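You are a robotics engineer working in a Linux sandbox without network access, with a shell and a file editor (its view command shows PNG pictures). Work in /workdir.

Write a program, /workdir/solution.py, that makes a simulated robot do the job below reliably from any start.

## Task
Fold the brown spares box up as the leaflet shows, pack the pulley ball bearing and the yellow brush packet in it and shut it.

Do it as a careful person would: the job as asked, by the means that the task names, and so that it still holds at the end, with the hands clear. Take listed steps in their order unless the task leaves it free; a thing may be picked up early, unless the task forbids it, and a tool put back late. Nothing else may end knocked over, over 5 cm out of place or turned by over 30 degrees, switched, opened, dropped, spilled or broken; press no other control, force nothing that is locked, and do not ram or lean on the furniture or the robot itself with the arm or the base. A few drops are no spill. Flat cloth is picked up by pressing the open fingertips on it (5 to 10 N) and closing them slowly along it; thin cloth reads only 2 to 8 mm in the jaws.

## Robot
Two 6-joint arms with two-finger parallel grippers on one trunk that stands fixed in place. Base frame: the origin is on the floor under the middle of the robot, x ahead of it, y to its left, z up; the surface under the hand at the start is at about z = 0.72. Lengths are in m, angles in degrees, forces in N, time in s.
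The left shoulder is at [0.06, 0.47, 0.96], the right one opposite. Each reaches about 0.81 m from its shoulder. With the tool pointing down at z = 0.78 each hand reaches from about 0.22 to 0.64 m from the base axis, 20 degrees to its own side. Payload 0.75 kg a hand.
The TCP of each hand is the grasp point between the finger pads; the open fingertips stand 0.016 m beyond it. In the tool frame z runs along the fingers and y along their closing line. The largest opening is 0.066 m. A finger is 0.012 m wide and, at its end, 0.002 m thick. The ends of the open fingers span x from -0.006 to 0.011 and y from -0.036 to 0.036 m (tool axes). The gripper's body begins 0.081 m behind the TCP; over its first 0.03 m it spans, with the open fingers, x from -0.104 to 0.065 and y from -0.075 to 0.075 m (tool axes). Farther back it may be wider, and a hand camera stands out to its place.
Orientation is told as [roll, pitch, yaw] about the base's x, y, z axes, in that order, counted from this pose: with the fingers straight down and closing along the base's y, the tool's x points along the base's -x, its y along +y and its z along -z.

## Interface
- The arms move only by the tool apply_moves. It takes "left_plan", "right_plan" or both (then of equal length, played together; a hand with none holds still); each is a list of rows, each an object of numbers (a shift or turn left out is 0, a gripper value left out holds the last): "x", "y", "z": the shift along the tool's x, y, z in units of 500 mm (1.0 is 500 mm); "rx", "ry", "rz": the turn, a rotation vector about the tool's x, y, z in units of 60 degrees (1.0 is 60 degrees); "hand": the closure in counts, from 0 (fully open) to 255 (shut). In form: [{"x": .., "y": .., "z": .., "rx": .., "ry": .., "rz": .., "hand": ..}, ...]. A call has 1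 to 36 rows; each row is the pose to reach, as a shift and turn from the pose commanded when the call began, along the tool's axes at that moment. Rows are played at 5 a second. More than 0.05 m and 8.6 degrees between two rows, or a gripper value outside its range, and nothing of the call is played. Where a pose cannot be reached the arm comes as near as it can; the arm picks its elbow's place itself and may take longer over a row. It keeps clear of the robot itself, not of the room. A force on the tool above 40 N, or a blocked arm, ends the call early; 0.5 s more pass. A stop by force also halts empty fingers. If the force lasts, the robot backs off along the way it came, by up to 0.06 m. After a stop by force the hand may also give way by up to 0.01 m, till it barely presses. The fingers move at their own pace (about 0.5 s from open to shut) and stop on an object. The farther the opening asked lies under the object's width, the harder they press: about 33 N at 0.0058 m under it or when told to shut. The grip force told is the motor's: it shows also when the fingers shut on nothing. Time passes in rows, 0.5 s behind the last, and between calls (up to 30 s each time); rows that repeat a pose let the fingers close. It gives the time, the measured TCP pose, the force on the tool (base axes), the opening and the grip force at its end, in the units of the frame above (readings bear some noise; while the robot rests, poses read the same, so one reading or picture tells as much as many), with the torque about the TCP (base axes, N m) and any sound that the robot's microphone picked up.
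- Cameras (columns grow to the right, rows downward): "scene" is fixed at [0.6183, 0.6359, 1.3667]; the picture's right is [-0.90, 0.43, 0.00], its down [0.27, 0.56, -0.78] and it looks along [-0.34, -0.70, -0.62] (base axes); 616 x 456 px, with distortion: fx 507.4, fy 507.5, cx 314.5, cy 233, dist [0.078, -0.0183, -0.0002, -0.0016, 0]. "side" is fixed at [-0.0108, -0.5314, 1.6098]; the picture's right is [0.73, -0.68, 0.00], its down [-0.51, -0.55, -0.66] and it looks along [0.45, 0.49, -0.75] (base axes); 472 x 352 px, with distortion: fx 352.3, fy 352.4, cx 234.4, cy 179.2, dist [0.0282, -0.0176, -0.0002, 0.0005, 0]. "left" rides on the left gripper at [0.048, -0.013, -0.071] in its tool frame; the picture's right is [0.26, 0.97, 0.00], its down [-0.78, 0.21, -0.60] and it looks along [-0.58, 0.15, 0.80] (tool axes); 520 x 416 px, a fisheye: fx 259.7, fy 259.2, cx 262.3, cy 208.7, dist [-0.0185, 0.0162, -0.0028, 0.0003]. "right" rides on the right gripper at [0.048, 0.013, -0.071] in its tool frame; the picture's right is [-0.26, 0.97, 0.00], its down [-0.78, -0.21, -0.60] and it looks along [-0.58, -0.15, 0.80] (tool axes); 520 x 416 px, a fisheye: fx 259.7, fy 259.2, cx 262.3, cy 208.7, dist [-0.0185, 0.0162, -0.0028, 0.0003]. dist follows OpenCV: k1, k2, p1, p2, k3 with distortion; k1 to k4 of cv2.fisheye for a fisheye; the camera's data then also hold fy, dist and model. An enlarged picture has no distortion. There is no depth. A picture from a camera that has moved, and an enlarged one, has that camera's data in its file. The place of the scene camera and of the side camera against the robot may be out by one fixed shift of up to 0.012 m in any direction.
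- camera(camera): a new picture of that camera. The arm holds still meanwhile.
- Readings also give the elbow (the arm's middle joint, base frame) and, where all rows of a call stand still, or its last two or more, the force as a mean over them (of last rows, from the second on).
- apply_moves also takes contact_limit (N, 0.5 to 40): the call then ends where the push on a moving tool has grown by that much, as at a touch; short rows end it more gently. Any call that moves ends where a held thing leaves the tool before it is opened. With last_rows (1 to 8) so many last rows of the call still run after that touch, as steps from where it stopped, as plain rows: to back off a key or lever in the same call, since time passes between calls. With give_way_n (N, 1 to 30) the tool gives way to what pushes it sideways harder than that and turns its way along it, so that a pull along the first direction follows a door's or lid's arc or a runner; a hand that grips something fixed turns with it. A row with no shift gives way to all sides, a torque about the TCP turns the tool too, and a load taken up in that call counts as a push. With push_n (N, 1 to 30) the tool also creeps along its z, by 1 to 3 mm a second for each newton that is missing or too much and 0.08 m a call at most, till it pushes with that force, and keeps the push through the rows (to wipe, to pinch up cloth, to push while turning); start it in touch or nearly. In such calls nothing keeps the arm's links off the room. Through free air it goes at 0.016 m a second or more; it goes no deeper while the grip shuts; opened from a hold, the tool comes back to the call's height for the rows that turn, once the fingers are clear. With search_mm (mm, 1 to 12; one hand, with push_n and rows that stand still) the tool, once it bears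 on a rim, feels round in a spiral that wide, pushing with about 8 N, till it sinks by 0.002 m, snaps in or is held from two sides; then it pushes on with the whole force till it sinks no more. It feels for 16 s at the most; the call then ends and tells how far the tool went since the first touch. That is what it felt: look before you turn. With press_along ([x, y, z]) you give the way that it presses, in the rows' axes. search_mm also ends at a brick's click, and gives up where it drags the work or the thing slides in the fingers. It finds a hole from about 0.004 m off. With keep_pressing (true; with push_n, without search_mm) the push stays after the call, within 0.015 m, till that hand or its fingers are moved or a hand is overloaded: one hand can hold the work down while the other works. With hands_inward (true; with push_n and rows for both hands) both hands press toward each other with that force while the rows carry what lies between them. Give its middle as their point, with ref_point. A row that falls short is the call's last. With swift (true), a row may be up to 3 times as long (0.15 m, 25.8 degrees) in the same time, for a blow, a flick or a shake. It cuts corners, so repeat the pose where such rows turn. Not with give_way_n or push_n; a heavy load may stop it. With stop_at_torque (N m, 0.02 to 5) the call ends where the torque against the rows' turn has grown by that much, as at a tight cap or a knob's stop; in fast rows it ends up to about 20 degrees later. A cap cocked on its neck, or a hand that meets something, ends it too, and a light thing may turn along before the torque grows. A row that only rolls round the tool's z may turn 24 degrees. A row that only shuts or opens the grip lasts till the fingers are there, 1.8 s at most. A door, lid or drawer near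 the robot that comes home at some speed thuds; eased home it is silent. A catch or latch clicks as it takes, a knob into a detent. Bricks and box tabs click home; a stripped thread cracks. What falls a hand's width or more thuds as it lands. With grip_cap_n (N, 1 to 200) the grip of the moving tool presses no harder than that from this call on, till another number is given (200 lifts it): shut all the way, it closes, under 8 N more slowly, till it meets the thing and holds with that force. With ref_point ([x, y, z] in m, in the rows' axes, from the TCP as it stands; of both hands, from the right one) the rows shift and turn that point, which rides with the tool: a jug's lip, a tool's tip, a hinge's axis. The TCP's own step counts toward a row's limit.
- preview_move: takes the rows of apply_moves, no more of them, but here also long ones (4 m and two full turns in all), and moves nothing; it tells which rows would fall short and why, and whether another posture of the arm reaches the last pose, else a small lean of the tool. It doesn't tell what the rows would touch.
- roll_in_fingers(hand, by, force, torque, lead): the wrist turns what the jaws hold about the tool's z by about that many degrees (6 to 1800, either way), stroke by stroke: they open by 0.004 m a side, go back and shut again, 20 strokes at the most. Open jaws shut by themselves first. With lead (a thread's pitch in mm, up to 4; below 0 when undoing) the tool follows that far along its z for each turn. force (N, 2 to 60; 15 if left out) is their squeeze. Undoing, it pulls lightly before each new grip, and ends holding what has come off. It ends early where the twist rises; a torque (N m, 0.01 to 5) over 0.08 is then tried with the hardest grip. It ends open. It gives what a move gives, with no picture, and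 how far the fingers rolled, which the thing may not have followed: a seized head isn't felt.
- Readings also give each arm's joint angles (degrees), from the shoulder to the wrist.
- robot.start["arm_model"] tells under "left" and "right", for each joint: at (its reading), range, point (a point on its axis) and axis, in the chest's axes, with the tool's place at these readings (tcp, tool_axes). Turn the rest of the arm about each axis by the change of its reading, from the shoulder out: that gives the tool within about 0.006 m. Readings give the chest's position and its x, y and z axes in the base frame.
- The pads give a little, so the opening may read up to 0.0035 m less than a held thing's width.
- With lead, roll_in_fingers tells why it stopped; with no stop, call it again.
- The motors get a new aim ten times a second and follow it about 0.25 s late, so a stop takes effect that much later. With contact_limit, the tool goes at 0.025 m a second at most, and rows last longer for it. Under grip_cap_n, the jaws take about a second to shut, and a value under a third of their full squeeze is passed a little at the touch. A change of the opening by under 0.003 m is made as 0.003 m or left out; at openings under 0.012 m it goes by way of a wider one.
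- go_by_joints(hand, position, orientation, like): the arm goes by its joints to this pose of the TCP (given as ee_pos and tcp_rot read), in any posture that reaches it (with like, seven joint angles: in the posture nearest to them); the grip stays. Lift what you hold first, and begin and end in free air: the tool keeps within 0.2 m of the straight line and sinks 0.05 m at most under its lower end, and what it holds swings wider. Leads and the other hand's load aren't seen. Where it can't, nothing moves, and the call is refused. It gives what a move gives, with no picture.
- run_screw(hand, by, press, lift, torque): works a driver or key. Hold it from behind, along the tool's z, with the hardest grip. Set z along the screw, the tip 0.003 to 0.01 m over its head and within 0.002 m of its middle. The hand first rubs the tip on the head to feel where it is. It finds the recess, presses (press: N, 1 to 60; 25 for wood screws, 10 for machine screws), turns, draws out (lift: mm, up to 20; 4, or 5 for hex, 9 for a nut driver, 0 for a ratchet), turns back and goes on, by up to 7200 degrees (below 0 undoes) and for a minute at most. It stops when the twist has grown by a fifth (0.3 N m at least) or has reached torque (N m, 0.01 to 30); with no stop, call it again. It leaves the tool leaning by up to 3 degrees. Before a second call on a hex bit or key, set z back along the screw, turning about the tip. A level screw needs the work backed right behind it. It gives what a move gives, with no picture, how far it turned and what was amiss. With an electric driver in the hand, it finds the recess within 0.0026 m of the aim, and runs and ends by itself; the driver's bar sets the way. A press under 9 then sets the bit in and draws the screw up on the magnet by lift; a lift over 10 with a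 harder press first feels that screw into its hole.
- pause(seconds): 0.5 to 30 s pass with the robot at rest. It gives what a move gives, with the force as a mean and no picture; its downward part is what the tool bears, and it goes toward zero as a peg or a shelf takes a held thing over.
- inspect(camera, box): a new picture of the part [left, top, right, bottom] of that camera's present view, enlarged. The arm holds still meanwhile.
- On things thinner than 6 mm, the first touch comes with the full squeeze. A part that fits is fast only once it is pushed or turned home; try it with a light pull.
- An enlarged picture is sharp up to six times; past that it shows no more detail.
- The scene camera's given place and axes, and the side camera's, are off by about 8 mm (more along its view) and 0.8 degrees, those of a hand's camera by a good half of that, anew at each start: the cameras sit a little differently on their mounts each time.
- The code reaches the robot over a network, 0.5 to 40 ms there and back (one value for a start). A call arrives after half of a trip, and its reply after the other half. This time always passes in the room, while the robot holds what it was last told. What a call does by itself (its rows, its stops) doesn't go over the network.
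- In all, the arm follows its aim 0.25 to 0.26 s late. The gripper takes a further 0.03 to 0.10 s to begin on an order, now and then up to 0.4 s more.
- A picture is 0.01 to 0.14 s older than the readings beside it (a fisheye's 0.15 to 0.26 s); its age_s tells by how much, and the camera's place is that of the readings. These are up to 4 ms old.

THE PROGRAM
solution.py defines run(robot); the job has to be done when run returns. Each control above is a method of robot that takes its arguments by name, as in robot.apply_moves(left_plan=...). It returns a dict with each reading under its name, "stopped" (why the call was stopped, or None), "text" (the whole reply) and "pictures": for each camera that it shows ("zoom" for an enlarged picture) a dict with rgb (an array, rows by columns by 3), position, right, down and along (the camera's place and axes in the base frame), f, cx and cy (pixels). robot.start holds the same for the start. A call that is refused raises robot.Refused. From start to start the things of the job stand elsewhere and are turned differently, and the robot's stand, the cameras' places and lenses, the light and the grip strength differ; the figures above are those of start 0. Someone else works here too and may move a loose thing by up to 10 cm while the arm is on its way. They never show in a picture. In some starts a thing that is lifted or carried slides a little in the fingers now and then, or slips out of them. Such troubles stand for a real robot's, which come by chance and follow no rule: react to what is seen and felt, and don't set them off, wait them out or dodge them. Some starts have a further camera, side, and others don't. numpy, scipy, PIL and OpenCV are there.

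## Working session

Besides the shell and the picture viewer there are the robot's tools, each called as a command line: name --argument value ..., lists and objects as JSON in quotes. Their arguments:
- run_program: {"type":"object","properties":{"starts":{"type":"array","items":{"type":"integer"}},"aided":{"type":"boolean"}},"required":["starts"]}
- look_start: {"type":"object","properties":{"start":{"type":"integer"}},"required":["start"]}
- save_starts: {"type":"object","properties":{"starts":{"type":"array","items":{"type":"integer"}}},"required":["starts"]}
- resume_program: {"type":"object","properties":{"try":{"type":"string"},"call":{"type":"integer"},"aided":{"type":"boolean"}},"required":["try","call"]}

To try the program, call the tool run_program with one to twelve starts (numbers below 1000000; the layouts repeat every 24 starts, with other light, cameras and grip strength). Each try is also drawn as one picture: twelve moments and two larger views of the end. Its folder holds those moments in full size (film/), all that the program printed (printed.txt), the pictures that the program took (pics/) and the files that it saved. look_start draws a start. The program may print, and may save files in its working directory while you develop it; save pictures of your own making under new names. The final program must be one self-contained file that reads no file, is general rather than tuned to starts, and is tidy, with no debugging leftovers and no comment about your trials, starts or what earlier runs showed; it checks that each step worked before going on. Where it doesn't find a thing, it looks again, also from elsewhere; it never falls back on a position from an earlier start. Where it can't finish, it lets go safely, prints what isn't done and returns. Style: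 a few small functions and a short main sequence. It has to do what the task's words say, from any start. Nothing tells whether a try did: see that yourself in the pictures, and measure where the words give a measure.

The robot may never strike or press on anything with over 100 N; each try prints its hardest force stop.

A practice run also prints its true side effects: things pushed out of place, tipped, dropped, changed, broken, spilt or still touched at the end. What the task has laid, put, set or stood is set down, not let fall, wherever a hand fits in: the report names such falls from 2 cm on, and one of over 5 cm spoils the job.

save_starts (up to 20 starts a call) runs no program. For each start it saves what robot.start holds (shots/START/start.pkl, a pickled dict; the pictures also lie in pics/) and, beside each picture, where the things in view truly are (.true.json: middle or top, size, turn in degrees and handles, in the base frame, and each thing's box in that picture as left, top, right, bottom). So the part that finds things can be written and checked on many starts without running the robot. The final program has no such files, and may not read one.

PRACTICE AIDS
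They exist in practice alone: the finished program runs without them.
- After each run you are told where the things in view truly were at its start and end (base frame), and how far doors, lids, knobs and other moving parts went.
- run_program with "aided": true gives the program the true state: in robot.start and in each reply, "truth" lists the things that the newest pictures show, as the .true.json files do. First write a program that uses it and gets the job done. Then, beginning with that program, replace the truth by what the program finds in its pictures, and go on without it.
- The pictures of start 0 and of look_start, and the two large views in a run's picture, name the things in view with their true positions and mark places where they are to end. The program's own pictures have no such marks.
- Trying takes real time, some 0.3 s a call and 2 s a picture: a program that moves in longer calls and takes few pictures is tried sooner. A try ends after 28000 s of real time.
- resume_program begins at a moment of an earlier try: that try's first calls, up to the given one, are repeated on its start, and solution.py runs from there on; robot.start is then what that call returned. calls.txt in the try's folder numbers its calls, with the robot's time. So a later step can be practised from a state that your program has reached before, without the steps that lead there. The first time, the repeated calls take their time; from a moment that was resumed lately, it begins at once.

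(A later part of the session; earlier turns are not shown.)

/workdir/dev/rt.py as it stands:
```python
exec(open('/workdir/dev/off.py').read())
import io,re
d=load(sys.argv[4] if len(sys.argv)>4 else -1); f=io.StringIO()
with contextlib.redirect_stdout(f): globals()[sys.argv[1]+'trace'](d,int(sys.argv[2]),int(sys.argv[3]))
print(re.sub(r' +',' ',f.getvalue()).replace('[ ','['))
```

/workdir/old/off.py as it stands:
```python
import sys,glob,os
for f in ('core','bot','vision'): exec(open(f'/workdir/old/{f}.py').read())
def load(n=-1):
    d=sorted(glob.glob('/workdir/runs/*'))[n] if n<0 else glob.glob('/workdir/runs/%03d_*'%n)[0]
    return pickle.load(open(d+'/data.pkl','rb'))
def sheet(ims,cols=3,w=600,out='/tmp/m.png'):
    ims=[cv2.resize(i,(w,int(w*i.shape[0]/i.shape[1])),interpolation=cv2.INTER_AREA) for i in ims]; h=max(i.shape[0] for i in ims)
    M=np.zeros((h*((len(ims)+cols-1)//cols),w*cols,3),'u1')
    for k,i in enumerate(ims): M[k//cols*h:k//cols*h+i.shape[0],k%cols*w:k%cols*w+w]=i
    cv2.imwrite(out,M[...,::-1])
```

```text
truly, at the start (base frame, m): brown spares box middle [0.329, -0.014, 0.721], turned -71.0 degrees; pulley ball bearing middle [0.457, 0.315, 0.731], turned 86.0 degrees; brown spares box inside top [0.33, -0.013, 0.723], turned -71.0 degrees; yellow brush packet middle [0.417, -0.285, 0.731], turned 137.0 degrees; brown spares box right side middle [0.361, -0.11, 0.721], turned to 0.0 degrees (shut 90.0, open 0.0); brown spares box right front ear middle [0.283, -0.136, 0.721], turned to -0.0 degrees (shut 90.0, open 0.0); brown spares box left back ear middle [0.373, 0.107, 0.721], turned to 0.0 degrees (shut 90.0, open 0.0); brown spares box front wall middle [0.251, -0.04, 0.721], turned to -0.0 degrees (shut 90.0, open 0.0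); brown spares box right back ear middle [0.437, -0.084, 0.721], turned to 0.0 degrees (shut 90.0, open 0.0); brown spares box left lid wing middle [0.451, 0.123, 0.721], turned to 0.0 degrees (shut 90.0, open 0.0); brown spares box wall top middle [0.23, -0.047, 0.721], turned to -0.0 degrees (shut 90.0, open 0.0); brown spares box inner wall middle [0.208, -0.054, 0.721], turned to 0.0 degrees (shut 90.0, open 0.0); brown spares box left side middle [0.296, 0.082, 0.721], turned to 0.0 degrees (shut 90.0, open 0.0); brown spares box back wall middle [0.406, 0.012, 0.721], turned to -0.0 degrees (shut 90.0, open 0.0); brown spares box right lid wing middle [0.509, -0.049, 0.721], turned to 0.0 degrees (shut 90.0, open 0.0); brown spares box lid middle [0.478, 0.036, 0.721], turned to -0.0 degrees (shut 90.0, open 0.0)
truly, at the end (base frame, m): brown spares box middle [0.343, 0.035, 0.721], turned 6.0 degrees; pulley ball bearing middle [0.468, 0.355, 0.731], turned 86.0 degrees; brown spares box inside top [0.343, 0.037, 0.723], turned 6.0 degrees; yellow brush packet middle [0.417, -0.285, 0.731], turned 137.0 degrees; brown spares box lid flap middle [0.32, 0.263, 0.722], turned to -0.0 degrees (shut 90.0, open 0.0); brown spares box lid middle [0.327, 0.191, 0.722], turned to -0.0 degrees (shut 90.0, open 0.0); brown spares box right lid wing middle [0.418, 0.203, 0.722], turned to 0.1 degrees (shut 90.0, open 0.0); brown spares box left lid wing middle [0.236, 0.185, 0.722], turned to 0.2 degrees (shut 90.0, open 0.0); brown spares box right back ear middle [0.398, 0.102, 0.743], turned to 83.9 degrees (shut 90.0, open 0.0); brown spares box back wall middle [0.335, 0.116, 0.722], turned to 0.0 degrees (shut 90.0, open 0.0); brown spares box left back ear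 middle [0.276, 0.088, 0.743], turned to 86.4 degrees (shut 90.0, open 0.0); brown spares box wall top middle [0.35, -0.035, 0.759], turned to 94.2 degrees (shut 90.0, open 0.0); brown spares box front wall middle [0.35, -0.032, 0.74], turned to 71.6 degrees (shut 90.0, open 0.0); brown spares box inner wall middle [0.348, -0.013, 0.765], turned to 1.2 degrees (shut 90.0, open 0.0); brown spares box right side middle [0.426, 0.043, 0.741], turned to 83.3 degrees (shut 90.0, open 0.0); brown spares box left front ear middle [0.288, -0.024, 0.744], turned to 101.8 degrees (shut 90.0, open 0.0)
truly, parts that move: brown spares box right side turns from 90 (shut) to 0 (open) degrees: 0 at the start, -0.1 to 146.6 on the way, 83.3 at the end; brown spares box right front ear turns from 90 (shut) to 0 (open) degrees: -0 at the start, -28.5 to 170.2 on the way, 101 at the end; brown spares box left back ear turns from 90 (shut) to 0 (open) degrees: 0 at the start, -21.5 to 150.5 on the way, 86.4 at the end; brown spares box front wall turns from 90 (shut) to 0 (open) degrees: -0 at the start, -0.1 to 125.1 on the way, 71.6 at the end; brown spares box right back ear turns from 90 (shut) to 0 (open) degrees: 0 at the start, -28.4 to 150.3 on the way, 83.9 at the end; brown spares box left lid wing turns from 90 (shut) to 0 (open) degrees: 0 at the start, 0 to 0.2 on the way, 0.2 at the end; brown spares box wall top turns from 90 (shut) to 0 (open) degrees: -0 at the start, -0 to 157.4 on the way, 94.2 at the end; brown spares box inner wall turns from 90 (shut) to 0 (open) degrees: 0 at the start, -10.1 to 13.1 on the way, 1.2 at the end

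start 45: the program ran to its end; ended at 1241 s after 625 calls; force stops 1, the hardest at 40 N; side effects: none; picture: runs/066_start45/film.png
truly, at the start (base frame, m): brown spares box middle [0.377, 0.069, 0.721], turned -61.0 degrees; pulley ball bearing middle [0.31, 0.265, 0.731], turned -132.0 degrees; brown spares box inside top [0.379, 0.07, 0.723], turned -61.0 degrees; yellow brush packet middle [0.549, -0.236, 0.731], turned -103.0 degrees; brown spares box left back ear middle [0.399, 0.196, 0.721], turned to 0.0 degrees (shut 90.0, open 0.0); brown spares box left side middle [0.328, 0.158, 0.721], turned to 0.0 degrees (shut 90.0, open 0.0); brown spares box left lid wing middle [0.473, 0.226, 0.721], turned to 0.0 degrees (shut 90.0, open 0.0); brown spares box right front ear middle [0.353, -0.059, 0.721], turned to -0.0 degrees (shut 90.0, open 0.0); brown spares box back wall middle [0.448, 0.108, 0.721], turned to -0.0 degrees (shut 90.0, open 0.0); brown spares box left front ear middle [0.256, 0.118, 0.721], turned to -0.0 degrees (shut 90.0, open 0.0); brown spares box lid middle [0.515, 0.144, 0.721], turned to -0.0 degrees (shut 90.0, open 0.0); brown spares box inner wall middle [0.266, 0.008, 0.721], turned to 0.0 degrees (shut 90.0, open 0.0); brown spares box right side middle [0.426, -0.02, 0.721], turned to 0.0 degrees (shut 90.0, open 0.0); brown spares box wall top middle [0.286, 0.019, 0.721], turned to -0.0 degrees (shut 90.0, open 0.0); brown spares box front wall middle [0.306, 0.03, 0.721], turned to -0.0 degrees (shut 90.0, open 0.0); brown spares box lid flap middle [0.578, 0.179, 0.721], turned to 0.0 degrees (shut 90.0, open 0.0)
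truly, at the end (base frame, m): brown spares box middle [0.306, -0.016, 0.721], turned -13.0 degrees; pulley ball bearing middle [0.282, 0.0, 0.734], turned -38.0 degrees; brown spares box inside top [0.306, -0.014, 0.723], turned -13.0 degrees; yellow brush packet middle [0.338, -0.011, 0.734], turned 38.0 degrees; brown spares box right front ear middle [0.349, -0.085, 0.741], turned to 89.5 degrees (shut 90.0, open 0.0); brown spares box wall top middle [0.293, -0.073, 0.761], turned to 83.9 degrees (shut 90.0, open 0.0); brown spares box front wall middle [0.292, -0.076, 0.741], turned to 89.2 degrees (shut 90.0, open 0.0); brown spares box lid flap middle [0.295, -0.064, 0.751], turned to 87.9 degrees (shut 90.0, open 0.0); brown spares box inner wall middle [0.294, -0.069, 0.742], turned to 95.0 degrees (shut 90.0, open 0.0); brown spares box back wall middle [0.32, 0.046, 0.741], turned to 86.5 degrees (shut 90.0, open 0.0); brown spares box left back ear middle [0.261, 0.055, 0.741], turned to 89.1 degrees (shut 90.0, open 0.0); brown spares box right back ear middle [0.377, 0.028, 0.741], turned to 89.2 degrees (shut 90.0, open 0.0); brown spares box left front ear middle [0.236, -0.06, 0.742], turned to 89.5 degrees (shut 90.0, open 0.0); brown spares box right lid wing middle [0.381, -0.028, 0.749], turned to 94.4 degrees (shut 90.0, open 0.0); brown spares box right side middle [0.385, -0.034, 0.741], turned to 89.5 degrees (shut 90.0, open 0.0); brown spares box lid middle [0.307, -0.008, 0.763], turned to 90.6 degrees (shut 90.0, open 0.0)
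truly, parts that move: brown spares box left back ear turns from 90 (shut) to 0 (open) degrees: 0 at the start, -23.9 to 150.5 on the way, 89.1 at the end; brown spares box left side turns from 90 (shut) to 0 (open) degrees: 0 at the start, 0 to 144.5 on the way, 88.5 at the end; brown spares box left lid wing turns from 90 (shut) to 0 (open) degrees: 0 at the start, 0 to 160 on the way, 93.7 at the end; brown spares box right front ear turns from 90 (shut) to 0 (open) degrees: -0 at the start, -28.4 to 150.7 on the way, 89.5 at the end; brown spares box back wall turns from 90 (shut) to 0 (open) degrees: -0 at the start, -0.2 to 90.9 on the way, 86.5 at the end; brown spares box left front ear turns from 90 (shut) to 0 (open) degrees: -0 at the start, -23.9 to 150.2 on the way, 89.5 at the end; brown spares box lid turns from 90 (shut) to 0 (open) degrees: -0 at the start, -0.3 to 90.6 on the way, 90.6 at the end; brown spares box inner wall turns from 90 (shut) to 0 (open) degrees: 0 at the start, 0 to 112.9 on the way, 95 at the end
```

```bash
cd /workdir && python dev/summ.py 066
```

```text
== 066_start27 |0@46 |1@59 |2@72 8 28 87 |3@133 7 22 86 |4@183 89 |5@211 90 |6@226 86 |7@253 87 |8@268 0/1/31 30/0/37 |9@301 53/33/78 45/30/78 30/78 45/17/78 45/17/78 45/18/78 44/17/78 44/17/78 49/18/78 46/17/78 calls 710 sim 1361 real 1052 c
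    9: * call 358 stopped row 2 (right hand): the force on the tool passed its limit at 40
    9: Not done: roll the inner wall in, fold up the flap, fold up the right wing, fold up the left wing, pack the bearing, pack the packet, raise the lid, s
    9: END front=46 rim=17 inner=78 back=0 lid=-0 flap=0 LS=87 LFE=89 LBE=88 LW=0 RS=86 RFE=89 RBE=86 RW=0
== 066_start33 |0@46 |1@59 |2@59 22 85 |3@101 8 26 86 |4@152 -10 89 |5@179 86 |6@194 86 |7@221 90 |8@236 2/8/6 40/10/5 |9@268 54/36/7 36/7 cc 89/84/95 |10@333 7 34 47 |11@395 26 92 |12@440 8 7 7 7 7 40 96 |13@546 |14@564 |15@582 36/0 39/0 |16@632 52/52/27 52/52/27 52/52/27 52/52/27 52/52/27 52/52/27 52/52/27 calls 765 sim 1532 real 1093 c
    9: * call 278 stopped row 3 (right hand): the force on the tool passed its limit at 40
    16: Trouble: the right hand has no hold of the card
    16: Trouble: the right hand has no hold of the card
    16: Trouble: the right hand has no hold of the card
    16: Trouble: the right hand has no hold of the card
    16: Trouble: the right hand has no hold of the card
    16: Trouble: the right hand has no hold of the card
    16: Not done: shut the lid
    16: END front=89 rim=86 inner=93 back=52 lid=52 flap=27 LS=89 LFE=90 LBE=88 LW=95 RS=89 RFE=90 RBE=89 RW=91
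== 066_start34 |0@46 |1@59 |2@72 8 23 84 |3@133 7 27 86 |4@183 87 |5@210 86 |6@225 86 |7@252 -11 -11 -11 88 |8@294 4/9/5 40/10/4 |9@326 55/32/6 32/6 55/32/22 30/21 cc 89/81/98 |10@433 6 31 51 |11@496 7 37 95 |12@559 43 95 |13@592 |14@610 |15@628 36/0 39/0 38/0 41/0 |16@709 87/94/86 The box is folded, packed and  calls 758 sim 1456 real 1050 c
    7: Trouble: no hand can get there
    7: Trouble: no hand can get there
    7: Trouble: no hand can get there
    9: * call 336 stopped row 2 (right hand): the force on the tool passed its limit at 40
    9: * call 370 stopped row 2 (right hand): the force on the tool passed its limit at 40
    16: END front=89 rim=84 inner=95 back=87 lid=94 flap=86 LS=89 LFE=90 LBE=89 LW=94 RS=90 RFE=90 RBE=89 RW=94
== 066_start35 |0@46 |1@59 |2@72 28 86 |3@115 25 85 |4@148 -10 88 |5@175 86 |6@190 87 |7@217 86 |8@232 1/18/-0 38/20/-1 |9@269 cc 89/83/96 |10@305 17 50 |11@349 28 90 |12@394 41 98 |13@426 |14@444 |15@462 36/0 39/0 |16@512 87/96/84 The box is folded, packed and  calls 567 sim 1146 real 797 cp
    #426 look [282.1 77.7 -12.3] off [7.1 -3.3 -0.3] pur 0.98 LW=97(98) RW=97(90)
    #441 look [280.4 82. -12.5] off [7.4 -4. -0.5] pur 0.98 RW=97(90)
    #459 look [280.1 82. -12.4] off [7.1 -4. -0.4] pur 0.98 RW=96(90)
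    16: END front=89 rim=86 inner=93 back=87 lid=96 flap=84 LS=90 LFE=90 LBE=89 LW=97 RS=90 RFE=90 RBE=89 RW=90
== 066_start36 |0@49 |1@62 |2@75 7 25 86 |3@135 22 86 |4@167 -11 89 |5@194 86 |6@209 89 |7@236 90 |8@251 6/3/1 40/12/-0 |9@283 54/36/2 36/2 cc 89/81/98 |10@359 6 32 49 |11@420 27 96 |12@464 40 96 |13@496 |14@514 |15@532 36/0 40/1 |16@582 87/93/86 The box is folded, packed and  calls 630 sim 1276 real 881 cp
    s: #46 spot bearing 0.30 NO
    9: * call 292 stopped row 4 (right hand): the force on the tool passed its limit at 40
    16: END front=89 rim=84 inner=95 back=87 lid=93 flap=86 LS=89 LFE=90 LBE=89 LW=95 RS=90 RFE=90 RBE=89 RW=95
== 066_start37 |0@46 |1@59 |2@72 7 28 86 |3@132 8 25 85 |4@182 89 |5@209 86 |6@224 87 |7@251 88 |8@266 0/6/18 39/6/16 |9@299 cc 89/81/98 |10@336 7 33 48 |11@397 25 92 |12@442 38 95 |13@474 |14@492 |15@510 36/0 39/0 39/0 42/0 |16@591 87/94/85 The box is folded, packed and  calls 641 sim 1261 real 890 cp
    16: END front=89 rim=84 inner=95 back=87 lid=94 flap=85 LS=89 LFE=90 LBE=89 LW=94 RS=90 RFE=90 RBE=89 RW=91
== 066_start39 |0@46 |1@59 |2@72 7 27 86 |3@132 7 27 86 |4@183 84 |5@211 85 |6@226 86 |7@253 90 |8@268 4/8/3 40/10/2 |9@301 53/39/4 39/4 cc 89/83/96 |10@362 8 36 47 |11@424 27 92 |12@469 7 54 96 |13@519 |14@537 |15@555 36/0 39/0 |16@605 87/93/86 The box is folded, packed and  calls 667 sim 1319 real 951 cp
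    9: * call 311 stopped row 2 (right hand): the force on the tool passed its limit at 42
    16: END front=89 rim=85 inner=94 back=87 lid=93 flap=86 LS=89 LFE=90 LBE=89 LW=95 RS=90 RFE=90 RBE=89 RW=92
== 066_start40 |0@46 |1@59 |2@72 22 86 |3@115 27 86 |4@147 -11 90 |5@174 86 |6@189 86 |7@216 86 |8@231 2/10/6 40/13/4 |9@264 cc 89/82/97 |10@297 6 19 51 |11@360 30 94 |12@406 41 97 |13@438 |14@456 |15@474 36/0 40/1 |16@524 87/93/86 The box is folded, packed and  calls 588 sim 1187 real 807 cp
    16: END front=89 rim=84 inner=95 back=87 lid=93 flap=86 LS=89 LFE=90 LBE=89 LW=95 RS=90 RFE=90 RBE=89 RW=93
== 066_start41 |0@46 |1@59 |2@59 8 24 85 |3@120 7 28 86 |4@170 -8 90 |5@198 87 |6@213 -13 89 |7@240 90 |8@255 5/4/0 7/5/1 43/6/0 |9@305 72/13/1 13/1 82/145/4 72/94/1 72/94/1 72/94/1 72/94/1 72/94/1 calls 512 sim 974 real 688 cpu
    9: Trouble: the inner wall has sprung back
    9: * call 389 stopped row 6 (right hand): the force on the tool passed its limit at 40
    9: * call 411 stopped row 4 (right hand): the force on the tool passed its limit at 40
    9: * call 433 stopped row 4 (right hand): the force on the tool passed its limit at 40
    9: * call 455 stopped row 4 (right hand): the force on the tool passed its limit at 40
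    9: * call 477 stopped row 4 (right hand): the force on the tool passed its limit at 40
    9: * call 499 stopped row 4 (right hand): the force on the tool passed its limit at 40
    9: Not done: roll the inner wall in, fold up the flap, fold up the right wing, fold up the left wing, pack the bearing, pack the packet, raise the lid, s
    9: END front=72 rim=94 inner=1 back=0 lid=-0 flap=-0 LS=83 LFE=102 LBE=86 LW=0 RS=83 RFE=101 RBE=84 RW=0
== 066_start45 |0@46 |1@59 |2@59 6 28 85 |3@119 7 28 86 |4@169 -10 90 |5@196 86 |6@211 -13 90 |7@238 86 |8@253 4/6/2 40/13/1 |9@285 53/36/3 53/36/3 cc 89/82/97 |10@356 6 35 49 |11@417 27 95 |12@462 42 95 |13@494 |14@512 |15@530 36/0 39/0 |16@580 86/91/88 The box is folded, packed and  calls 625 sim 1241 real 908 cp
    9: * call 294 stopped row 4 (right hand): the force on the tool passed its limit at 40
    #561 look [308.3 2.4 78. ] off [2.3 8.4 0. ] pur 0.99 back=43(36) lid=-9(0) RBE=85(89) LBE=83(89)
    #580 look [309.2 1.1 76.5] off [2.2 8.1 0.5] pur 0.99 back=36(39) lid=4(0) RW=91(95) front=85(89) RBE=85(89) LBE=82(89)
    #624 look [308.1 -8.5 77.7] off [2.1 7.5 0.7] pur 0.98 back=87(86) lid=92(91) flap=86(88) RBE=85(89) LBE=82(89)
    16: END front=89 rim=84 inner=95 back=86 lid=91 flap=88 LS=88 LFE=90 LBE=89 LW=94 RS=90 RFE=90 RBE=89 RW=94
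```

```bash
cd /workdir && echo 41; python dev/rt.py roll 308 325 066_start41 | cut -c1-130; echo 33;  python dev/rt.py roll 272 280 066_start33 | cut -c1-130; echo 27; python dev/rt.py roll 305 326 066_start27 | cut -c1-130
```

```text
41
308 lead [81 34] [79 36] trail [139 18] F [-2 4] op60 | 43 6 0 ear 90 hinge [33 33] edge [57 61] [339 19 91] t 0 
309 lead [51 45] [51 46] trail [104 17] F [0 4] op60 | 51 7 1 ear 90 hinge [28 37] edge [47 69] [339 19 91] t 0 
310 lead [19 58] [18 60] trail [65 19] F [6 6] op60 | 73 8 1 ear 90 hinge [12 46] edge [18 82] [339 18 91] t 0 
311 lead [-4 61] [-4 63] trail [35 21] F [8 6] op56 | 92 13 4 ear 100 hinge [-3 47] edge [-16 82] [339 18 91] t 0 
312 lead [-6 51] [-13 55] trail [26 18] F [11 9] op45 | 98 16 3 ear 130 hinge [-8 46] edge [-25 79] [339 18 91] t 0 
313 lead [-13 46] [-19 46] trail [13 19] F [15 17] op38 | 107 24 3 ear 154 hinge [-16 44] edge [-41 70] [339 18 91] t 0 
314 lead [-17 44] [-18 39] trail [6 20] F [8 22] op33 | 111 30 3 ear 155 hinge [-19 42] edge [-48 64] [339 18 91] t 0 
315 lead [-21 41] [-17 34] trail [0 19] F [3 32] op30 | 117 29 3 ear 158 hinge [-23 40] edge [-55 59] [339 18 91] t 0 
316 lead [-24 39] [-17 34] trail [-2 17] F [1 32] op31 | 121 29 3 ear 160 hinge [-26 38] edge [-59 55] [339 18 91] t 0 
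317 lead [-24 38] [-18 26] trail [-3 25] F [3 15] op25 | 123 29 3 ear 160 hinge [-27 37] edge [-61 53] [339 18 91] t 0 
318 lead [-25 39] [-14 23] trail [-7 33] F [4 14] op19 | 125 26 2 ear 157 hinge [-28 37] edge [-61 53] [339 18 91] t 0 
319 lead [-23 39] [-11 24] trail [-8 38] F [2 13] op15 | 125 20 2 ear 153 hinge [-28 38] edge [-58 58] [339 18 91] t 0 
320 lead [-7 29] [-4 24] trail [-7 29] F [1 5] op0 | 113 13 1 ear 136 hinge [-19 43] edge [-42 72] [339 18 91] t 0 
321 lead [-4 29] [-7 29] trail [-4 29] F [10 0] op0 | 110 13 1 ear 129 hinge [-17 44] edge [-37 74] [339 18 91] t 0 
322 lead [-4 29] [-7 29] trail [-4 29] F [10 1] op0 | 109 13 1 ear 129 hinge [-17 44] edge [-37 75] [340 18 91] t 0 
323 lead [19 64] [18 64] trail [19 64] F [-3 -6] op0 | 78 13 1 ear 95 hinge [8 47] edge [6 83] [340 42 91] t 0 
324 lead [19 103] [18 104] trail [19 103] F [-1 -7] op0 | 72 13 1 ear 95 hinge [13 45] edge [15 82] [340 42 91] t 0 
325 lead [18 119] [18 119] trail [18 119] F [-1 -7] op0 | 72 13 1 ear 95 hinge [13 45] edge [15 82] [340 42 91] t 0 

33
272 lead [50 44] [50 46] trail [103 16] F [1 4] op60 | 45 12 6 ear 89 hinge [32 35] edge [49 67] [339 21 90] t 0 
273 lead [18 57] [18 60] trail [64 19] F [5 5] op60 | 70 12 6 ear 89 hinge [15 45] edge [16 81] [339 21 90] t 0 
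274 lead [-5 62] [-4 63] trail [34 22] F [6 6] op56 | 90 15 7 ear 90 hinge [-2 47] edge [-15 81] [339 21 90] t 0 
275 lead [-13 52] [-14 55] trail [19 20] F [12 10] op46 | 93 34 14 ear 120 hinge [-6 46] edge [-35 69] [339 21 90] t 0 
276 lead [-17 45] [-19 46] trail [9 18] F [12 16] op37 | 94 66 14 ear 118 hinge [-9 43] edge [-45 47] [339 21 90] t 0 
277 lead [-18 45] [-18 39] trail [5 21] F [18 31] op32 | 94 68 13 ear 120 hinge [-9 43] edge [-45 46] [339 21 90] t 0 
278 lead [-18 45] [-16 33] trail [1 25] F [3 5] op28 | 93 69 12 ear 120 hinge [-9 43] edge [-45 46] [340 21 90] t 0 
279 lead [-17 45] [-17 45] trail [2 25] F [6 2] op28 | 93 69 12 ear 119 hinge [-9 43] edge [-45 46] [340 21 90] t 0 
280 lead [-24 52] [-24 52] trail [9 18] F [2 0] op48 | 92 56 10 ear 106 hinge [-7 44] edge [-41 58] [340 21 90] t 0 

27
305 lead [52 44] [51 46] trail [105 16] F [-1 4] op60 | 33 2 41 ear 89 hinge [38 27] edge [48 62] [345 20 90] t 0 
306 lead [19 58] [19 60] trail [65 20] F [4 5] op60 | 62 4 48 ear 89 hinge [21 42] edge [6 76] [345 20 90] t 0 
307 lead [-3 62] [-3 63] trail [35 22] F [6 6] op55 | 82 5 50 ear 89 hinge [6 47] edge [-20 72] [345 20 90] t 0 
308 lead [-15 55] [-13 55] trail [17 22] F [7 7] op46 | 90 8 65 ear 90 hinge [-1 47] edge [-36 58] [345 20 90] t 0 
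309 lead [-17 43] [-18 46] trail [9 16] F [6 10] op38 | 91 14 96 ear 90 hinge [-2 47] edge [-37 35] [346 20 90] t 0 
310 lead [-16 30] [-17 39] trail [7 7] F [2 11] op32 | 88 13 125 ear 89 hinge [0 47] edge [-26 21] [346 20 90] t 0 
311 lead [-16 28] [-16 34] trail [4 7] F [-1 21] op29 | 90 13 131 ear 90 hinge [-1 47] edge [-23 18] [346 20 90] t 0 
312 lead [-17 27] [-16 34] trail [4 6] F [-3 22] op30 | 90 13 131 ear 90 hinge [-1 47] edge [-23 18] [346 20 90] t 0 
313 lead [-14 23] [-15 24] trail [4 12] F [-1 1] op21 | 90 19 133 ear 90 hinge [-3 47] edge [-19 15] [346 20 90] t 0 
314 lead [-15 22] [-16 24] trail [2 12] F [5 4] op20 | 90 20 133 ear 90 hinge [-3 47] edge [-19 14] [346 19 90] t 0 
315 lead [-15 23] [-14 23] trail [3 18] F [11 2] op19 | 90 19 132 ear 90 hinge [-3 47] edge [-20 15] [346 19 90] t 0 
316 lead [-13 25] [-12 24] trail [3 25] F [13 2] op16 | 91 26 131 ear 90 hinge [-3 47] edge [-17 13] [346 19 90] t 2 
317 lead [-9 25] [-10 24] trail [3 25] F [10 2] op12 | 91 39 128 ear 90 hinge [-5 46] edge [-13 10] [347 19 90] t 2 
318 lead [-5 23] [-8 24] trail [3 23] F [15 1] op8 | 91 54 124 ear 90 hinge [-6 45] edge [-7 8] [347 19 90] t 1 
319 lead [-6 23] [-8 24] trail [3 23] F [13 2] op9 | 91 55 122 ear 90 hinge [-6 44] edge [-8 8] [348 19 90] t 1 
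320 lead [-4 6] [-7 13] trail [4 6] F [-1 -2] op9 | 91 59 120 ear 90 hinge [-6 44] edge [-6 7] [348 19 90] t 0 
321 lead [-10 6] [-10 13] trail [5 6] F [2 -3] op15 | 90 49 120 ear 90 hinge [-5 45] edge [-12 9] [348 19 90] t 0 
322 lead [-11 21] [-11 24] trail [5 21] F [-5 -11] op16 | 90 43 120 ear 90 hinge [-4 46] edge [-15 10] [348 19 90] t 1 
323 lead [-6 22] [-8 24] trail [3 22] F [-7 -9] op8 | 91 54 123 ear 90 hinge [-6 45] edge [-7 8] [349 19 90] t 1 
324 lead [-6 22] [-8 24] trail [4 22] F [-6 -8] op9 | 91 55 121 ear 90 hinge [-6 44] edge [-8 8] [349 19 90] t 1 
325 lead [-5 5] [-7 13] trail [4 6] F [2 -3] op9 | 91 60 120 ear 90 hinge [-6 44] edge [-6 7] [349 19 90] t 0 
326 lead [-10 5] [-10 13] trail [5 6] F [-8 -4] op15 | 90 50 120 ear 90 hinge [-5 45] edge [-11 9] [349 19 90] t 0 
```

```bash
cd /workdir && echo 34; python dev/rt.py roll 362 371 066_start34 | cut -c1-130; python dev/rt.py roll 398 420 066_start34 | cut -c1-130; echo 33;  python dev/rt.py roll 305 322 066_start33 | cut -c1-130
```

```text
34
362 lead [78 86] [78 90] trail [136 71] F [0 4] op60 | 55 32 6 ear 89 hinge [23 40] edge [21 77] [336 20 91] t 0 
363 lead [79 34] [78 36] trail [137 19] F [-1 5] op60 | 55 32 6 ear 89 hinge [23 40] edge [21 77] [336 20 91] t 0 
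364 lead [49 45] [50 46] trail [102 17] F [-2 4] op60 | 55 32 6 ear 89 hinge [23 40] edge [21 77] [336 20 91] t 0 
365 lead [17 58] [18 60] trail [63 20] F [6 5] op60 | 65 32 6 ear 89 hinge [16 44] edge [8 79] [336 20 91] t 0 
366 lead [-7 62] [-4 63] trail [32 22] F [6 5] op56 | 85 33 6 ear 89 hinge [0 46] edge [-20 77] [336 20 91] t 0 
367 lead [-16 54] [-15 55] trail [16 21] F [10 9] op46 | 91 45 12 ear 99 hinge [-5 45] edge [-36 65] [336 20 91] t 0 
368 lead [-20 50] [-20 47] trail [7 22] F [13 18] op39 | 93 46 25 ear 103 hinge [-7 45] edge [-43 55] [336 20 91] t 0 
369 lead [-20 45] [-19 39] trail [2 21] F [17 30] op33 | 93 43 48 ear 102 hinge [-7 45] edge [-43 43] [336 20 91] t 0 
370 lead [-19 45] [-17 34] trail [1 24] F [5 5] op30 | 92 45 46 ear 101 hinge [-7 45] edge [-43 43] [336 20 91] t 0 
371 lead [-19 48] [-19 46] trail [2 25] F [3 0] op31 | 91 51 36 ear 99 hinge [-6 45] edge [-42 47] [337 21 91] t 0 

398 lead [49 44] [51 46] trail [102 16] F [-2 5] op60 | 48 30 21 ear 89 hinge [28 37] edge [22 73] [335 22 90] t 0 
399 lead [18 58] [19 60] trail [64 20] F [5 4] op60 | 59 30 21 ear 89 hinge [20 42] edge [7 76] [335 22 90] t 0 
400 lead [-5 62] [-3 63] trail [34 22] F [7 5] op56 | 78 32 21 ear 89 hinge [6 46] edge [-19 73] [335 22 90] t 0 
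401 lead [-16 53] [-13 55] trail [16 20] F [6 8] op46 | 85 46 29 ear 89 hinge [-1 46] edge [-35 58] [335 22 90] t 0 
402 lead [-21 45] [-19 47] trail [6 17] F [6 10] op39 | 89 57 40 ear 96 hinge [-5 44] edge [-41 41] [335 22 90] t 0 
403 lead [-18 33] [-17 38] trail [3 11] F [-1 0] op31 | 86 82 48 ear 89 hinge [-4 42] edge [-33 20] [335 22 90] t 0 
404 lead [-17 32] [-17 38] trail [4 11] F [2 9] op31 | 86 83 47 ear 89 hinge [-4 42] edge [-34 20] [335 22 90] t 0 
405 lead [-18 27] [-17 34] trail [4 5] F [-3 17] op30 | 87 90 58 ear 89 hinge [-5 41] edge [-26 11] [335 22 90] t 0 
406 lead [-18 25] [-17 34] trail [4 4] F [-7 16] op30 | 88 96 52 ear 89 hinge [-5 40] edge [-26 10] [335 22 90] t 0 
407 lead [-17 21] [-17 25] trail [4 10] F [5 4] op24 | 88 98 52 ear 89 hinge [-6 40] edge [-25 9] [335 22 90] t 0 
408 lead [-15 22] [-14 23] trail [3 17] F [11 3] op19 | 88 97 59 ear 89 hinge [-6 40] edge [-22 7] [335 22 90] t 1 
409 lead [-16 26] [-12 24] trail [2 26] F [13 2] op18 | 88 97 60 ear 89 hinge [-6 40] edge [-21 7] [336 22 90] t 4 
410 lead [-16 27] [-12 24] trail [2 27] F [15 3] op17 | 88 97 60 ear 89 hinge [-6 40] edge [-21 7] [336 22 90] t 4 
411 lead [-15 26] [-12 24] trail [2 26] F [14 4] op17 | 88 96 61 ear 89 hinge [-6 40] edge [-21 7] [336 22 91] t 3 
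412 lead [-14 26] [-12 24] trail [2 26] F [-15 -7] op16 | 88 94 64 ear 89 hinge [-6 40] edge [-20 7] [337 21 91] t 2 
413 lead [-14 27] [-12 24] trail [2 27] F [16 4] op15 | 88 94 64 ear 89 hinge [-6 40] edge [-20 7] [337 21 91] t 2 
414 lead [-11 25] [-11 24] trail [3 25] F [-12 -5] op14 | 89 86 75 ear 89 hinge [-6 41] edge [-18 7] [337 22 91] t 0 
415 lead [-11 26] [-11 24] trail [3 26] F [-10 -6] op15 | 89 86 75 ear 89 hinge [-6 41] edge [-18 7] [337 22 91] t 0 
416 lead [-14 17] [-11 13] trail [3 17] F [-7 9] op17 | 88 88 74 ear 89 hinge [-6 41] edge [-18 7] [338 22 91] t 0 
417 lead [-14 16] [-11 13] trail [3 16] F [-8 8] op17 | 88 88 74 ear 89 hinge [-6 41] edge [-18 7] [338 22 91] t 0 
418 lead [-15 25] [-12 24] trail [2 25] F [-11 -11] op17 | 88 87 75 ear 89 hinge [-6 41] edge [-18 7] [337 21 91] t 4 
419 lead [-15 26] [-12 24] trail [1 26] F [-10 -9] op16 | 88 84 79 ear 89 hinge [-6 41] edge [-17 7] [337 21 91] t 4 
420 lead [-11 25] [-10 24] trail [1 25] F [16 3] op12 | 89 72 101 ear 89 hinge [-6 43] edge [-11 7] [337 21 91] t 3 

33
305 lead [82 35] [79 36] trail [139 20] F [1 5] op60 | 53 36 7 ear 89 hinge [23 40] edge [19 76] [337 20 90] t 0 
306 lead [50 44] [51 46] trail [102 17] F [-2 5] op60 | 53 36 7 ear 89 hinge [23 40] edge [19 76] [337 20 90] t 0 
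307 lead [18 57] [19 60] trail [64 19] F [5 5] op60 | 60 36 7 ear 89 hinge [19 42] edge [10 78] [337 20 90] t 0 
308 lead [-6 63] [-3 63] trail [32 23] F [5 4] op55 | 80 38 7 ear 89 hinge [3 46] edge [-18 76] [337 20 90] t 0 
309 lead [-17 55] [-15 55] trail [15 21] F [6 8] op47 | 86 53 10 ear 90 hinge [-2 45] edge [-34 64] [337 19 90] t 0 
310 lead [-22 45] [-20 46] trail [4 17] F [3 10] op38 | 89 74 15 ear 98 hinge [-6 43] edge [-43 43] [337 19 90] t 0 
311 lead [-20 35] [-19 38] trail [2 12] F [3 12] op32 | 88 97 22 ear 92 hinge [-5 40] edge [-38 24] [337 19 90] t 0 
312 lead [-19 29] [-17 34] trail [2 9] F [0 22] op29 | 88 99 40 ear 90 hinge [-5 40] edge [-30 13] [337 19 90] t 0 
313 lead [-19 29] [-17 34] trail [2 8] F [-4 23] op30 | 88 99 41 ear 90 hinge [-5 40] edge [-30 13] [337 19 90] t 0 
314 lead [-20 27] [-18 25] trail [1 15] F [2 1] op24 | 88 97 45 ear 90 hinge [-5 40] edge [-29 12] [337 19 90] t 0 
315 lead [-19 27] [-18 25] trail [1 15] F [2 5] op24 | 88 97 44 ear 90 hinge [-5 40] edge [-29 12] [337 19 90] t 0 
316 lead [-17 23] [-15 23] trail [2 18] F [8 1] op19 | 88 98 54 ear 90 hinge [-5 40] edge [-24 8] [338 19 90] t 0 
317 lead [-16 26] [-13 24] trail [1 26] F [11 2] op16 | 88 97 60 ear 90 hinge [-6 40] edge [-21 7] [338 19 90] t 2 
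318 lead [-16 26] [-12 24] trail [0 26] F [10 2] op16 | 88 97 60 ear 90 hinge [-6 40] edge [-21 7] [338 19 90] t 2 
319 lead [-14 28] [-12 24] trail [1 28] F [14 4] op15 | 88 96 61 ear 90 hinge [-6 40] edge [-21 7] [338 19 90] t 2 
320 lead [-13 27] [-11 24] trail [0 27] F [-12 -3] op13 | 90 78 86 ear 90 hinge [-7 42] edge [-16 7] [339 19 90] t 0 
321 lead [-9 27] [-9 24] trail [-1 27] F [15 7] op9 | 91 69 109 ear 90 hinge [-7 43] edge [-8 6] [339 19 90] t 0 
322 lead [-9 27] [-9 24] trail [0 27] F [12 6] op9 | 91 69 109 ear 90 hinge [-7 43] edge [-8 6] [339 19 90] t 0 
```

```bash
cd /workdir && cat dev/lt.py; sed -n '/STEP 15/,$p' runs/066_start33/log.txt | head -12; python dev/lt.py 066_start33 584 680 | cut -c1-140
```

```text
exec(open('/workdir/dev/off.py').read())
d=load(sys.argv[1]); L,R=d['arms']['left'],d['arms']['right']; last=None
for e in d['log']:
    if int(sys.argv[2])<=e['n']<=int(sys.argv[3]) and 'left_opening' in e:
        L.read(e); R.read(e); F=on_table(*e['truth'][0])@pose([61.5,0,0]); t=e['truth'][1]; b,l,f=t['back'],t['lid'],t['flap']; root=on_lid(b,l,LID,0)
        tp=lambda T,k: '%.0f,%.0f'%tuple(apply(inv(F)@T,FINGERTIP+k*33*Y)[::2]); c=lambda p:'%.0f,%.0f'%tuple(p)
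        s='up %s lo %s(%s) R %s(%s) | %.0f/%.0f/%.0f root %s edge %s box %s t%s'%(tp(L.pose,-1),tp(L.pose,1),tp(e['goal']['left'][0],1),tp(R.pose,0),tp(e['goal']['right'][0],0),b,l,f,c(root),c(root+arc(31,b+l+f)),c(e['truth'][0][:2]),e['truth'][2])
        if s!=last: print(e['n'],s)
        last=s
STEP 15 raise the lid call 582 t=1195
  #594 look [305.8   1.9  79.4] off [-0.2 -0.1 -0.6] pur 0.99 rim=80(84) inner=99(95)
  #613 look [303.5  -0.2  75.9] off [-0.5  1.8 -0.1] pur 0.98 back=43(36) lid=-8(0) rim=80(85) inner=99(94)
  #632 look [302.6  -3.4  73.2] off [0.6 1.6 0.2] pur 0.98 back=37(39) lid=4(0) front=85(89) rim=80(86) inner=99(93)
STEP 16 shut the lid call 632 t=1306
  #684 look [294.7 -17.2  72.3] off [-0.3  0.8 -0.7] pur 0.99 back=55(52) lid=47(52) flap=86(27) rim=80(86) inner=99(93)
Trouble: the right hand has no hold of the card
  #698 look [294.7 -18.1  72.2] off [-0.3 -0.1 -0.8] pur 0.99 back=54(52) lid=49(52) flap=86(27) rim=80(86) inner=99(93)
Trouble: the right hand has no hold of the card
  #711 look [294.3 -18.8  72.2] off [-0.7 -0.8 -0.8] pur 0.98 back=53(52) lid=55(52) flap=10(27) rim=80(86) inner=99(93)
Trouble: the right hand has no hold of the card
  #725 look [293.5 -19.1  72.2] off [-1.5 -1.1 -0.8] pur 0.98 back=51(52) lid=56(52) flap=11(27) rim=80(86) inner=99(93)
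584 up -44,253 lo -28,253(-27,250) R -64,23(-62,22) | 0/-0/47 root 152,2 edge 173,24 box 276,86 t0
585 up -44,253 lo -28,253(-27,250) R -63,21(-61,22) | 0/-0/47 root 152,2 edge 173,24 box 275,84 t0
586 up 243,253 lo 307,254(306,250) R -63,23(-64,22) | -0/-0/47 root 152,1 edge 173,24 box 306,2 t1
587 up 244,253 lo 307,254(306,250) R -62,24(-64,22) | 0/0/47 root 152,2 edge 173,24 box 306,2 t0
588 up 244,253 lo 307,254(306,250) R -63,71(-64,72) | 0/0/47 root 152,2 edge 173,24 box 306,2 t0
589 up 244,253 lo 307,254(306,250) R -63,119(-64,119) | 0/0/47 root 152,2 edge 173,24 box 306,2 t0
590 up 47,174 lo 112,174(112,174) R -147,175(-147,174) | 0/0/47 root 152,2 edge 173,24 box 306,2 t0
593 up 46,174 lo 111,174(112,174) R -146,176(-147,174) | 0/0/47 root 152,2 edge 173,24 box 306,2 t0
595 up 175,74 lo 224,30(223,31) R -94,76(-92,77) | 0/0/47 root 152,2 edge 173,24 box 306,2 t0
596 up 175,73 lo 224,29(223,31) R -90,32(-92,27) | 0/0/47 root 152,2 edge 173,24 box 306,2 t0
597 up 176,73 lo 225,29(224,31) R -88,31(-92,27) | 0/-0/47 root 152,2 edge 173,24 box 307,1 t0
598 up 175,73 lo 224,29(223,31) R -88,31(-93,27) | 0/-0/47 root 152,2 edge 173,24 box 307,2 t0
599 up 139,33 lo 188,-11(187,-9) R -88,31(-93,27) | 0/-0/47 root 152,2 edge 173,24 box 307,2 t0
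600 up 137,34 lo 186,-10(187,-9) R -88,31(-93,27) | 0/-0/46 root 152,1 edge 173,24 box 307,2 t0
601 up 9,153 lo 73,169(125,140) R -89,31(-94,27) | 65/9/30 root 48,145 edge 40,176 box 308,3 t0
602 up 61,125 lo 125,141(126,140) R -88,31(-93,27) | 47/3/53 root 98,118 edge 91,148 box 307,2 t0
603 up 62,124 lo 126,140(126,140) R -88,32(-93,27) | 37/1/38 root 121,94 edge 128,124 box 308,2 t0
604 up 49,178 lo 113,193(113,193) R -88,32(-93,27) | 37/1/38 root 121,94 edge 128,124 box 308,2 t0
605 up 48,179 lo 112,195(113,193) R -88,31(-93,27) | 37/1/38 root 121,94 edge 128,124 box 308,2 t0
606 up 48,179 lo 112,195(114,193) R -87,31(-91,27) | 37/0/38 root 121,93 edge 129,123 box 306,2 t0
607 up 53,180 lo 117,196(118,193) R -122,72(-121,73) | 36/0/38 root 122,92 edge 130,122 box 304,-2 t0
608 up 53,180 lo 117,196(118,193) R -121,189(-121,188) | 36/0/38 root 122,92 edge 130,122 box 304,-2 t0
609 up 40,189 lo 104,189(104,188) R -149,189(-151,188) | 36/0/38 root 122,92 edge 130,122 box 304,-2 t0
610 up 40,189 lo 104,189(104,188) R -150,189(-151,188) | 36/0/38 root 122,92 edge 130,122 box 304,-2 t0
612 up 40,190 lo 104,190(104,188) R -149,189(-151,188) | 36/0/38 root 122,92 edge 130,122 box 304,-2 t0
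614 up 100,163 lo 166,155(165,158) R -91,76(-90,77) | 36/0/38 root 122,92 edge 130,122 box 304,-2 t0
615 up 100,163 lo 166,155(165,158) R -87,31(-90,27) | 36/0/38 root 122,92 edge 130,122 box 304,-2 t0
616 up 100,163 lo 166,155(165,158) R -86,30(-90,27) | 36/0/38 root 123,91 edge 131,121 box 304,-2 t0
617 up 100,163 lo 166,155(165,158) R -85,31(-90,27) | 36/0/38 root 123,91 edge 131,121 box 304,-2 t0
618 up 93,112 lo 158,104(158,104) R -86,30(-90,27) | 36/0/38 root 123,91 edge 131,121 box 304,-2 t0
619 up 92,110 lo 157,102(158,104) R -85,31(-90,27) | 36/0/46 root 123,90 edge 128,121 box 304,-2 t0
620 up -2,157 lo 63,172(128,140) R -86,30(-90,27) | 72/6/26 root 36,149 edge 29,179 box 305,-2 t0
621 up 62,125 lo 126,140(128,140) R -86,30(-90,27) | 47/3/53 root 99,117 edge 92,147 box 305,-2 t0
622 up 62,125 lo 126,140(128,140) R -86,30(-90,27) | 40/1/38 root 115,101 edge 121,131 box 305,-2 t0
623 up 51,179 lo 115,194(115,193) R -86,30(-90,27) | 40/1/38 root 115,101 edge 121,131 box 305,-2 t0
625 up 51,180 lo 115,196(115,193) R -85,30(-88,27) | 40/0/38 root 116,99 edge 123,129 box 304,-2 t0
626 up 54,180 lo 118,196(118,193) R -121,72(-121,73) | 39/0/38 root 117,98 edge 124,128 box 302,-5 t0
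627 up 54,181 lo 118,196(118,193) R -119,189(-121,188) | 39/0/38 root 117,98 edge 124,128 box 302,-5 t0
628 up 40,189 lo 103,189(103,188) R -147,190(-149,188) | 39/0/38 root 117,98 edge 124,128 box 302,-5 t0
629 up 40,189 lo 103,189(103,188) R -147,189(-149,188) | 39/0/38 root 117,98 edge 124,128 box 302,-5 t0
631 up 40,189 lo 103,189(103,188) R -147,190(-149,188) | 39/0/38 root 117,98 edge 124,128 box 302,-5 t0
633 up 167,99 lo 217,56(216,59) R -91,76(-89,77) | 39/0/38 root 117,98 edge 124,128 box 302,-5 t0
634 up 167,99 lo 217,56(216,59) R -88,31(-89,27) | 39/0/38 root 117,98 edge 124,128 box 302,-5 t0
635 up 167,99 lo 218,56(217,59) R -87,30(-90,27) | 39/0/38 root 118,97 edge 125,127 box 303,-6 t0
636 up 168,99 lo 219,56(217,59) R -86,30(-90,27) | 39/0/38 root 118,97 edge 125,127 box 303,-6 t0
637 up 96,57 lo 147,15(145,16) R -87,30(-90,27) | 43/1/38 root 109,107 edge 113,138 box 303,-6 t0
638 up 66,70 lo 116,27(123,24) R -87,30(-90,27) | 55/2/38 root 83,129 edge 80,160 box 303,-6 t0
639 up 29,91 lo 79,49(86,48) R -87,30(-90,27) | 72/4/38 root 40,148 edge 28,176 box 304,-6 t0
640 up -0,95 lo 50,53(56,54) R -87,30(-90,27) | 88/5/38 root -5,153 edge -26,177 box 304,-6 t0
641 up -26,87 lo 24,44(25,47) R -86,30(-90,27) | 91/30/38 root -57,138 edge -86,150 box 303,-6 t0
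642 up -29,86 lo 22,43(21,44) R -86,30(-90,27) | 91/32/38 root -62,135 edge -91,146 box 304,-6 t0
643 up -29,85 lo 22,43(21,44) R -87,30(-90,27) | 91/32/38 root -62,135 edge -91,145 box 304,-6 t0
644 up -27,86 lo 24,43(23,44) R -83,29(-87,27) | 91/31/38 root -60,137 edge -89,148 box 303,-8 t0
645 up -24,86 lo 27,43(26,44) R -121,72(-121,73) | 91/28/38 root -54,140 edge -82,153 box 302,-11 t0
646 up -24,86 lo 26,44(26,44) R -150,56(-147,30) | 91/28/38 root -54,140 edge -82,153 box 302,-11 t0
647 up -23,85 lo 27,43(27,44) R -130,32(-127,7) | 91/28/38 root -54,140 edge -82,153 box 302,-12 t0
648 up -33,79 lo 18,37(18,37) R -130,32(-127,7) | 91/38/38 root -72,128 edge -102,136 box 302,-12 t0
649 up -47,72 lo 2,29(12,27) R -129,32(-126,7) | 91/55/37 root -94,104 edge -125,102 box 299,-12 t0
650 up -37,72 lo 11,26(2,27) R -130,31(-126,7) | 91/49/37 root -86,114 edge -117,116 box 301,-13 t0
651 up -37,72 lo 10,27(2,27) R -163,90(-165,53) | 91/48/37 root -85,115 edge -116,117 box 302,-13 t0
652 up -37,72 lo 10,26(2,27) R -128,159(-128,123) | 91/48/37 root -86,115 edge -117,116 box 302,-13 t0
653 up -37,72 lo 10,26(2,27) R -121,140(-122,103) | 91/48/37 root -86,115 edge -117,116 box 302,-13 t0
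654 up -37,72 lo 11,26(3,27) R -118,134(-120,97) | 91/49/37 root -86,114 edge -117,116 box 302,-14 t0
655 up -37,71 lo 11,26(7,27) R -115,133(-117,97) | 91/49/37 root -86,114 edge -117,116 box 299,-17 t0
656 up -36,73 lo 12,27(9,27) R -112,133(-114,97) | 91/47/37 root -83,117 edge -114,120 box 297,-19 t0
657 up -35,73 lo 12,27(16,27) R -101,124(-104,87) | 91/46/38 root -82,119 edge -113,122 box 292,-24 t0
658 up -34,73 lo 13,27(16,27) R -101,123(-104,87) | 91/46/38 root -82,119 edge -113,122 box 292,-24 t0
659 up -34,73 lo 14,27(16,27) R -100,124(-104,87) | 91/45/38 root -82,119 edge -112,122 box 292,-24 t0
660 up -30,69 lo 18,24(16,27) R -98,117(-100,80) | 87/52/44 root -83,115 edge -114,113 box 292,-24 t0
661 up -34,71 lo 15,27(15,27) R -94,112(-96,75) | 84/57/47 root -84,111 edge -115,107 box 293,-24 t0
662 up -34,71 lo 15,27(15,27) R -93,112(-96,75) | 84/57/47 root -84,111 edge -115,107 box 293,-24 t0
663 up -34,71 lo 15,27(15,27) R -93,113(-96,75) | 84/57/47 root -84,111 edge -114,107 box 293,-24 t0
664 up -35,66 lo 18,27(15,27) R -98,100(-99,64) | 82/66/46 root -90,101 edge -120,93 box 293,-24 t0
665 up -36,67 lo 17,28(15,27) R -99,100(-99,64) | 82/66/46 root -90,100 edge -120,93 box 293,-24 t0
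666 up -38,69 lo 15,29(15,27) R -99,99(-99,64) | 82/66/46 root -90,100 edge -120,92 box 293,-24 t0
667 up -46,65 lo 10,29(11,27) R -104,89(-105,54) | 83/71/46 root -97,90 edge -126,79 box 294,-20 t0
668 up -46,65 lo 10,29(11,27) R -104,89(-105,54) | 83/71/45 root -97,90 edge -126,79 box 294,-20 t0
669 up -44,65 lo 12,29(11,27) R -104,89(-105,54) | 83/71/45 root -97,89 edge -126,79 box 294,-20 t0
670 up -46,59 lo 12,27(9,27) R -106,81(-107,45) | 84/75/41 root -101,80 edge -131,70 box 294,-18 t0
671 up -46,59 lo 12,27(9,27) R -106,81(-107,45) | 84/75/39 root -102,80 edge -131,70 box 294,-18 t0
672 up -46,58 lo 12,27(9,27) R -106,81(-107,45) | 85/75/39 root -102,79 edge -132,70 box 294,-18 t0
673 up -49,49 lo 12,23(8,27) R -108,80(-108,45) | 88/84/38 root -110,58 edge -137,43 box 294,-17 t0
674 up -48,47 lo 13,21(8,27) R -137,112(-138,75) | 86/87/38 root -110,54 edge -136,39 box 294,-17 t0
675 up -47,43 lo 16,22(8,27) R -138,111(-138,75) | 87/89/28 root -111,49 edge -139,37 box 294,-17 t0
676 up -47,44 lo 16,22(8,27) R -138,111(-138,75) | 87/89/27 root -111,49 edge -139,37 box 294,-17 t0
677 up -47,45 lo 15,23(8,27) R -139,111(-138,75) | 87/88/27 root -110,50 edge -139,38 box 295,-17 t0
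678 up -33,110 lo 29,88(18,90) R -137,112(-137,75) | 65/60/27 root -48,130 edge -75,144 box 295,-18 t0
679 up -33,130 lo 30,108(18,109) R -137,160(-137,122) | 61/58/27 root -37,134 edge -62,151 box 295,-18 t0
680 up 32,173 lo 94,174(84,174) R -167,211(-167,174) | 52/52/27 root -5,142 edge -25,165 box 295,-18 t0
```

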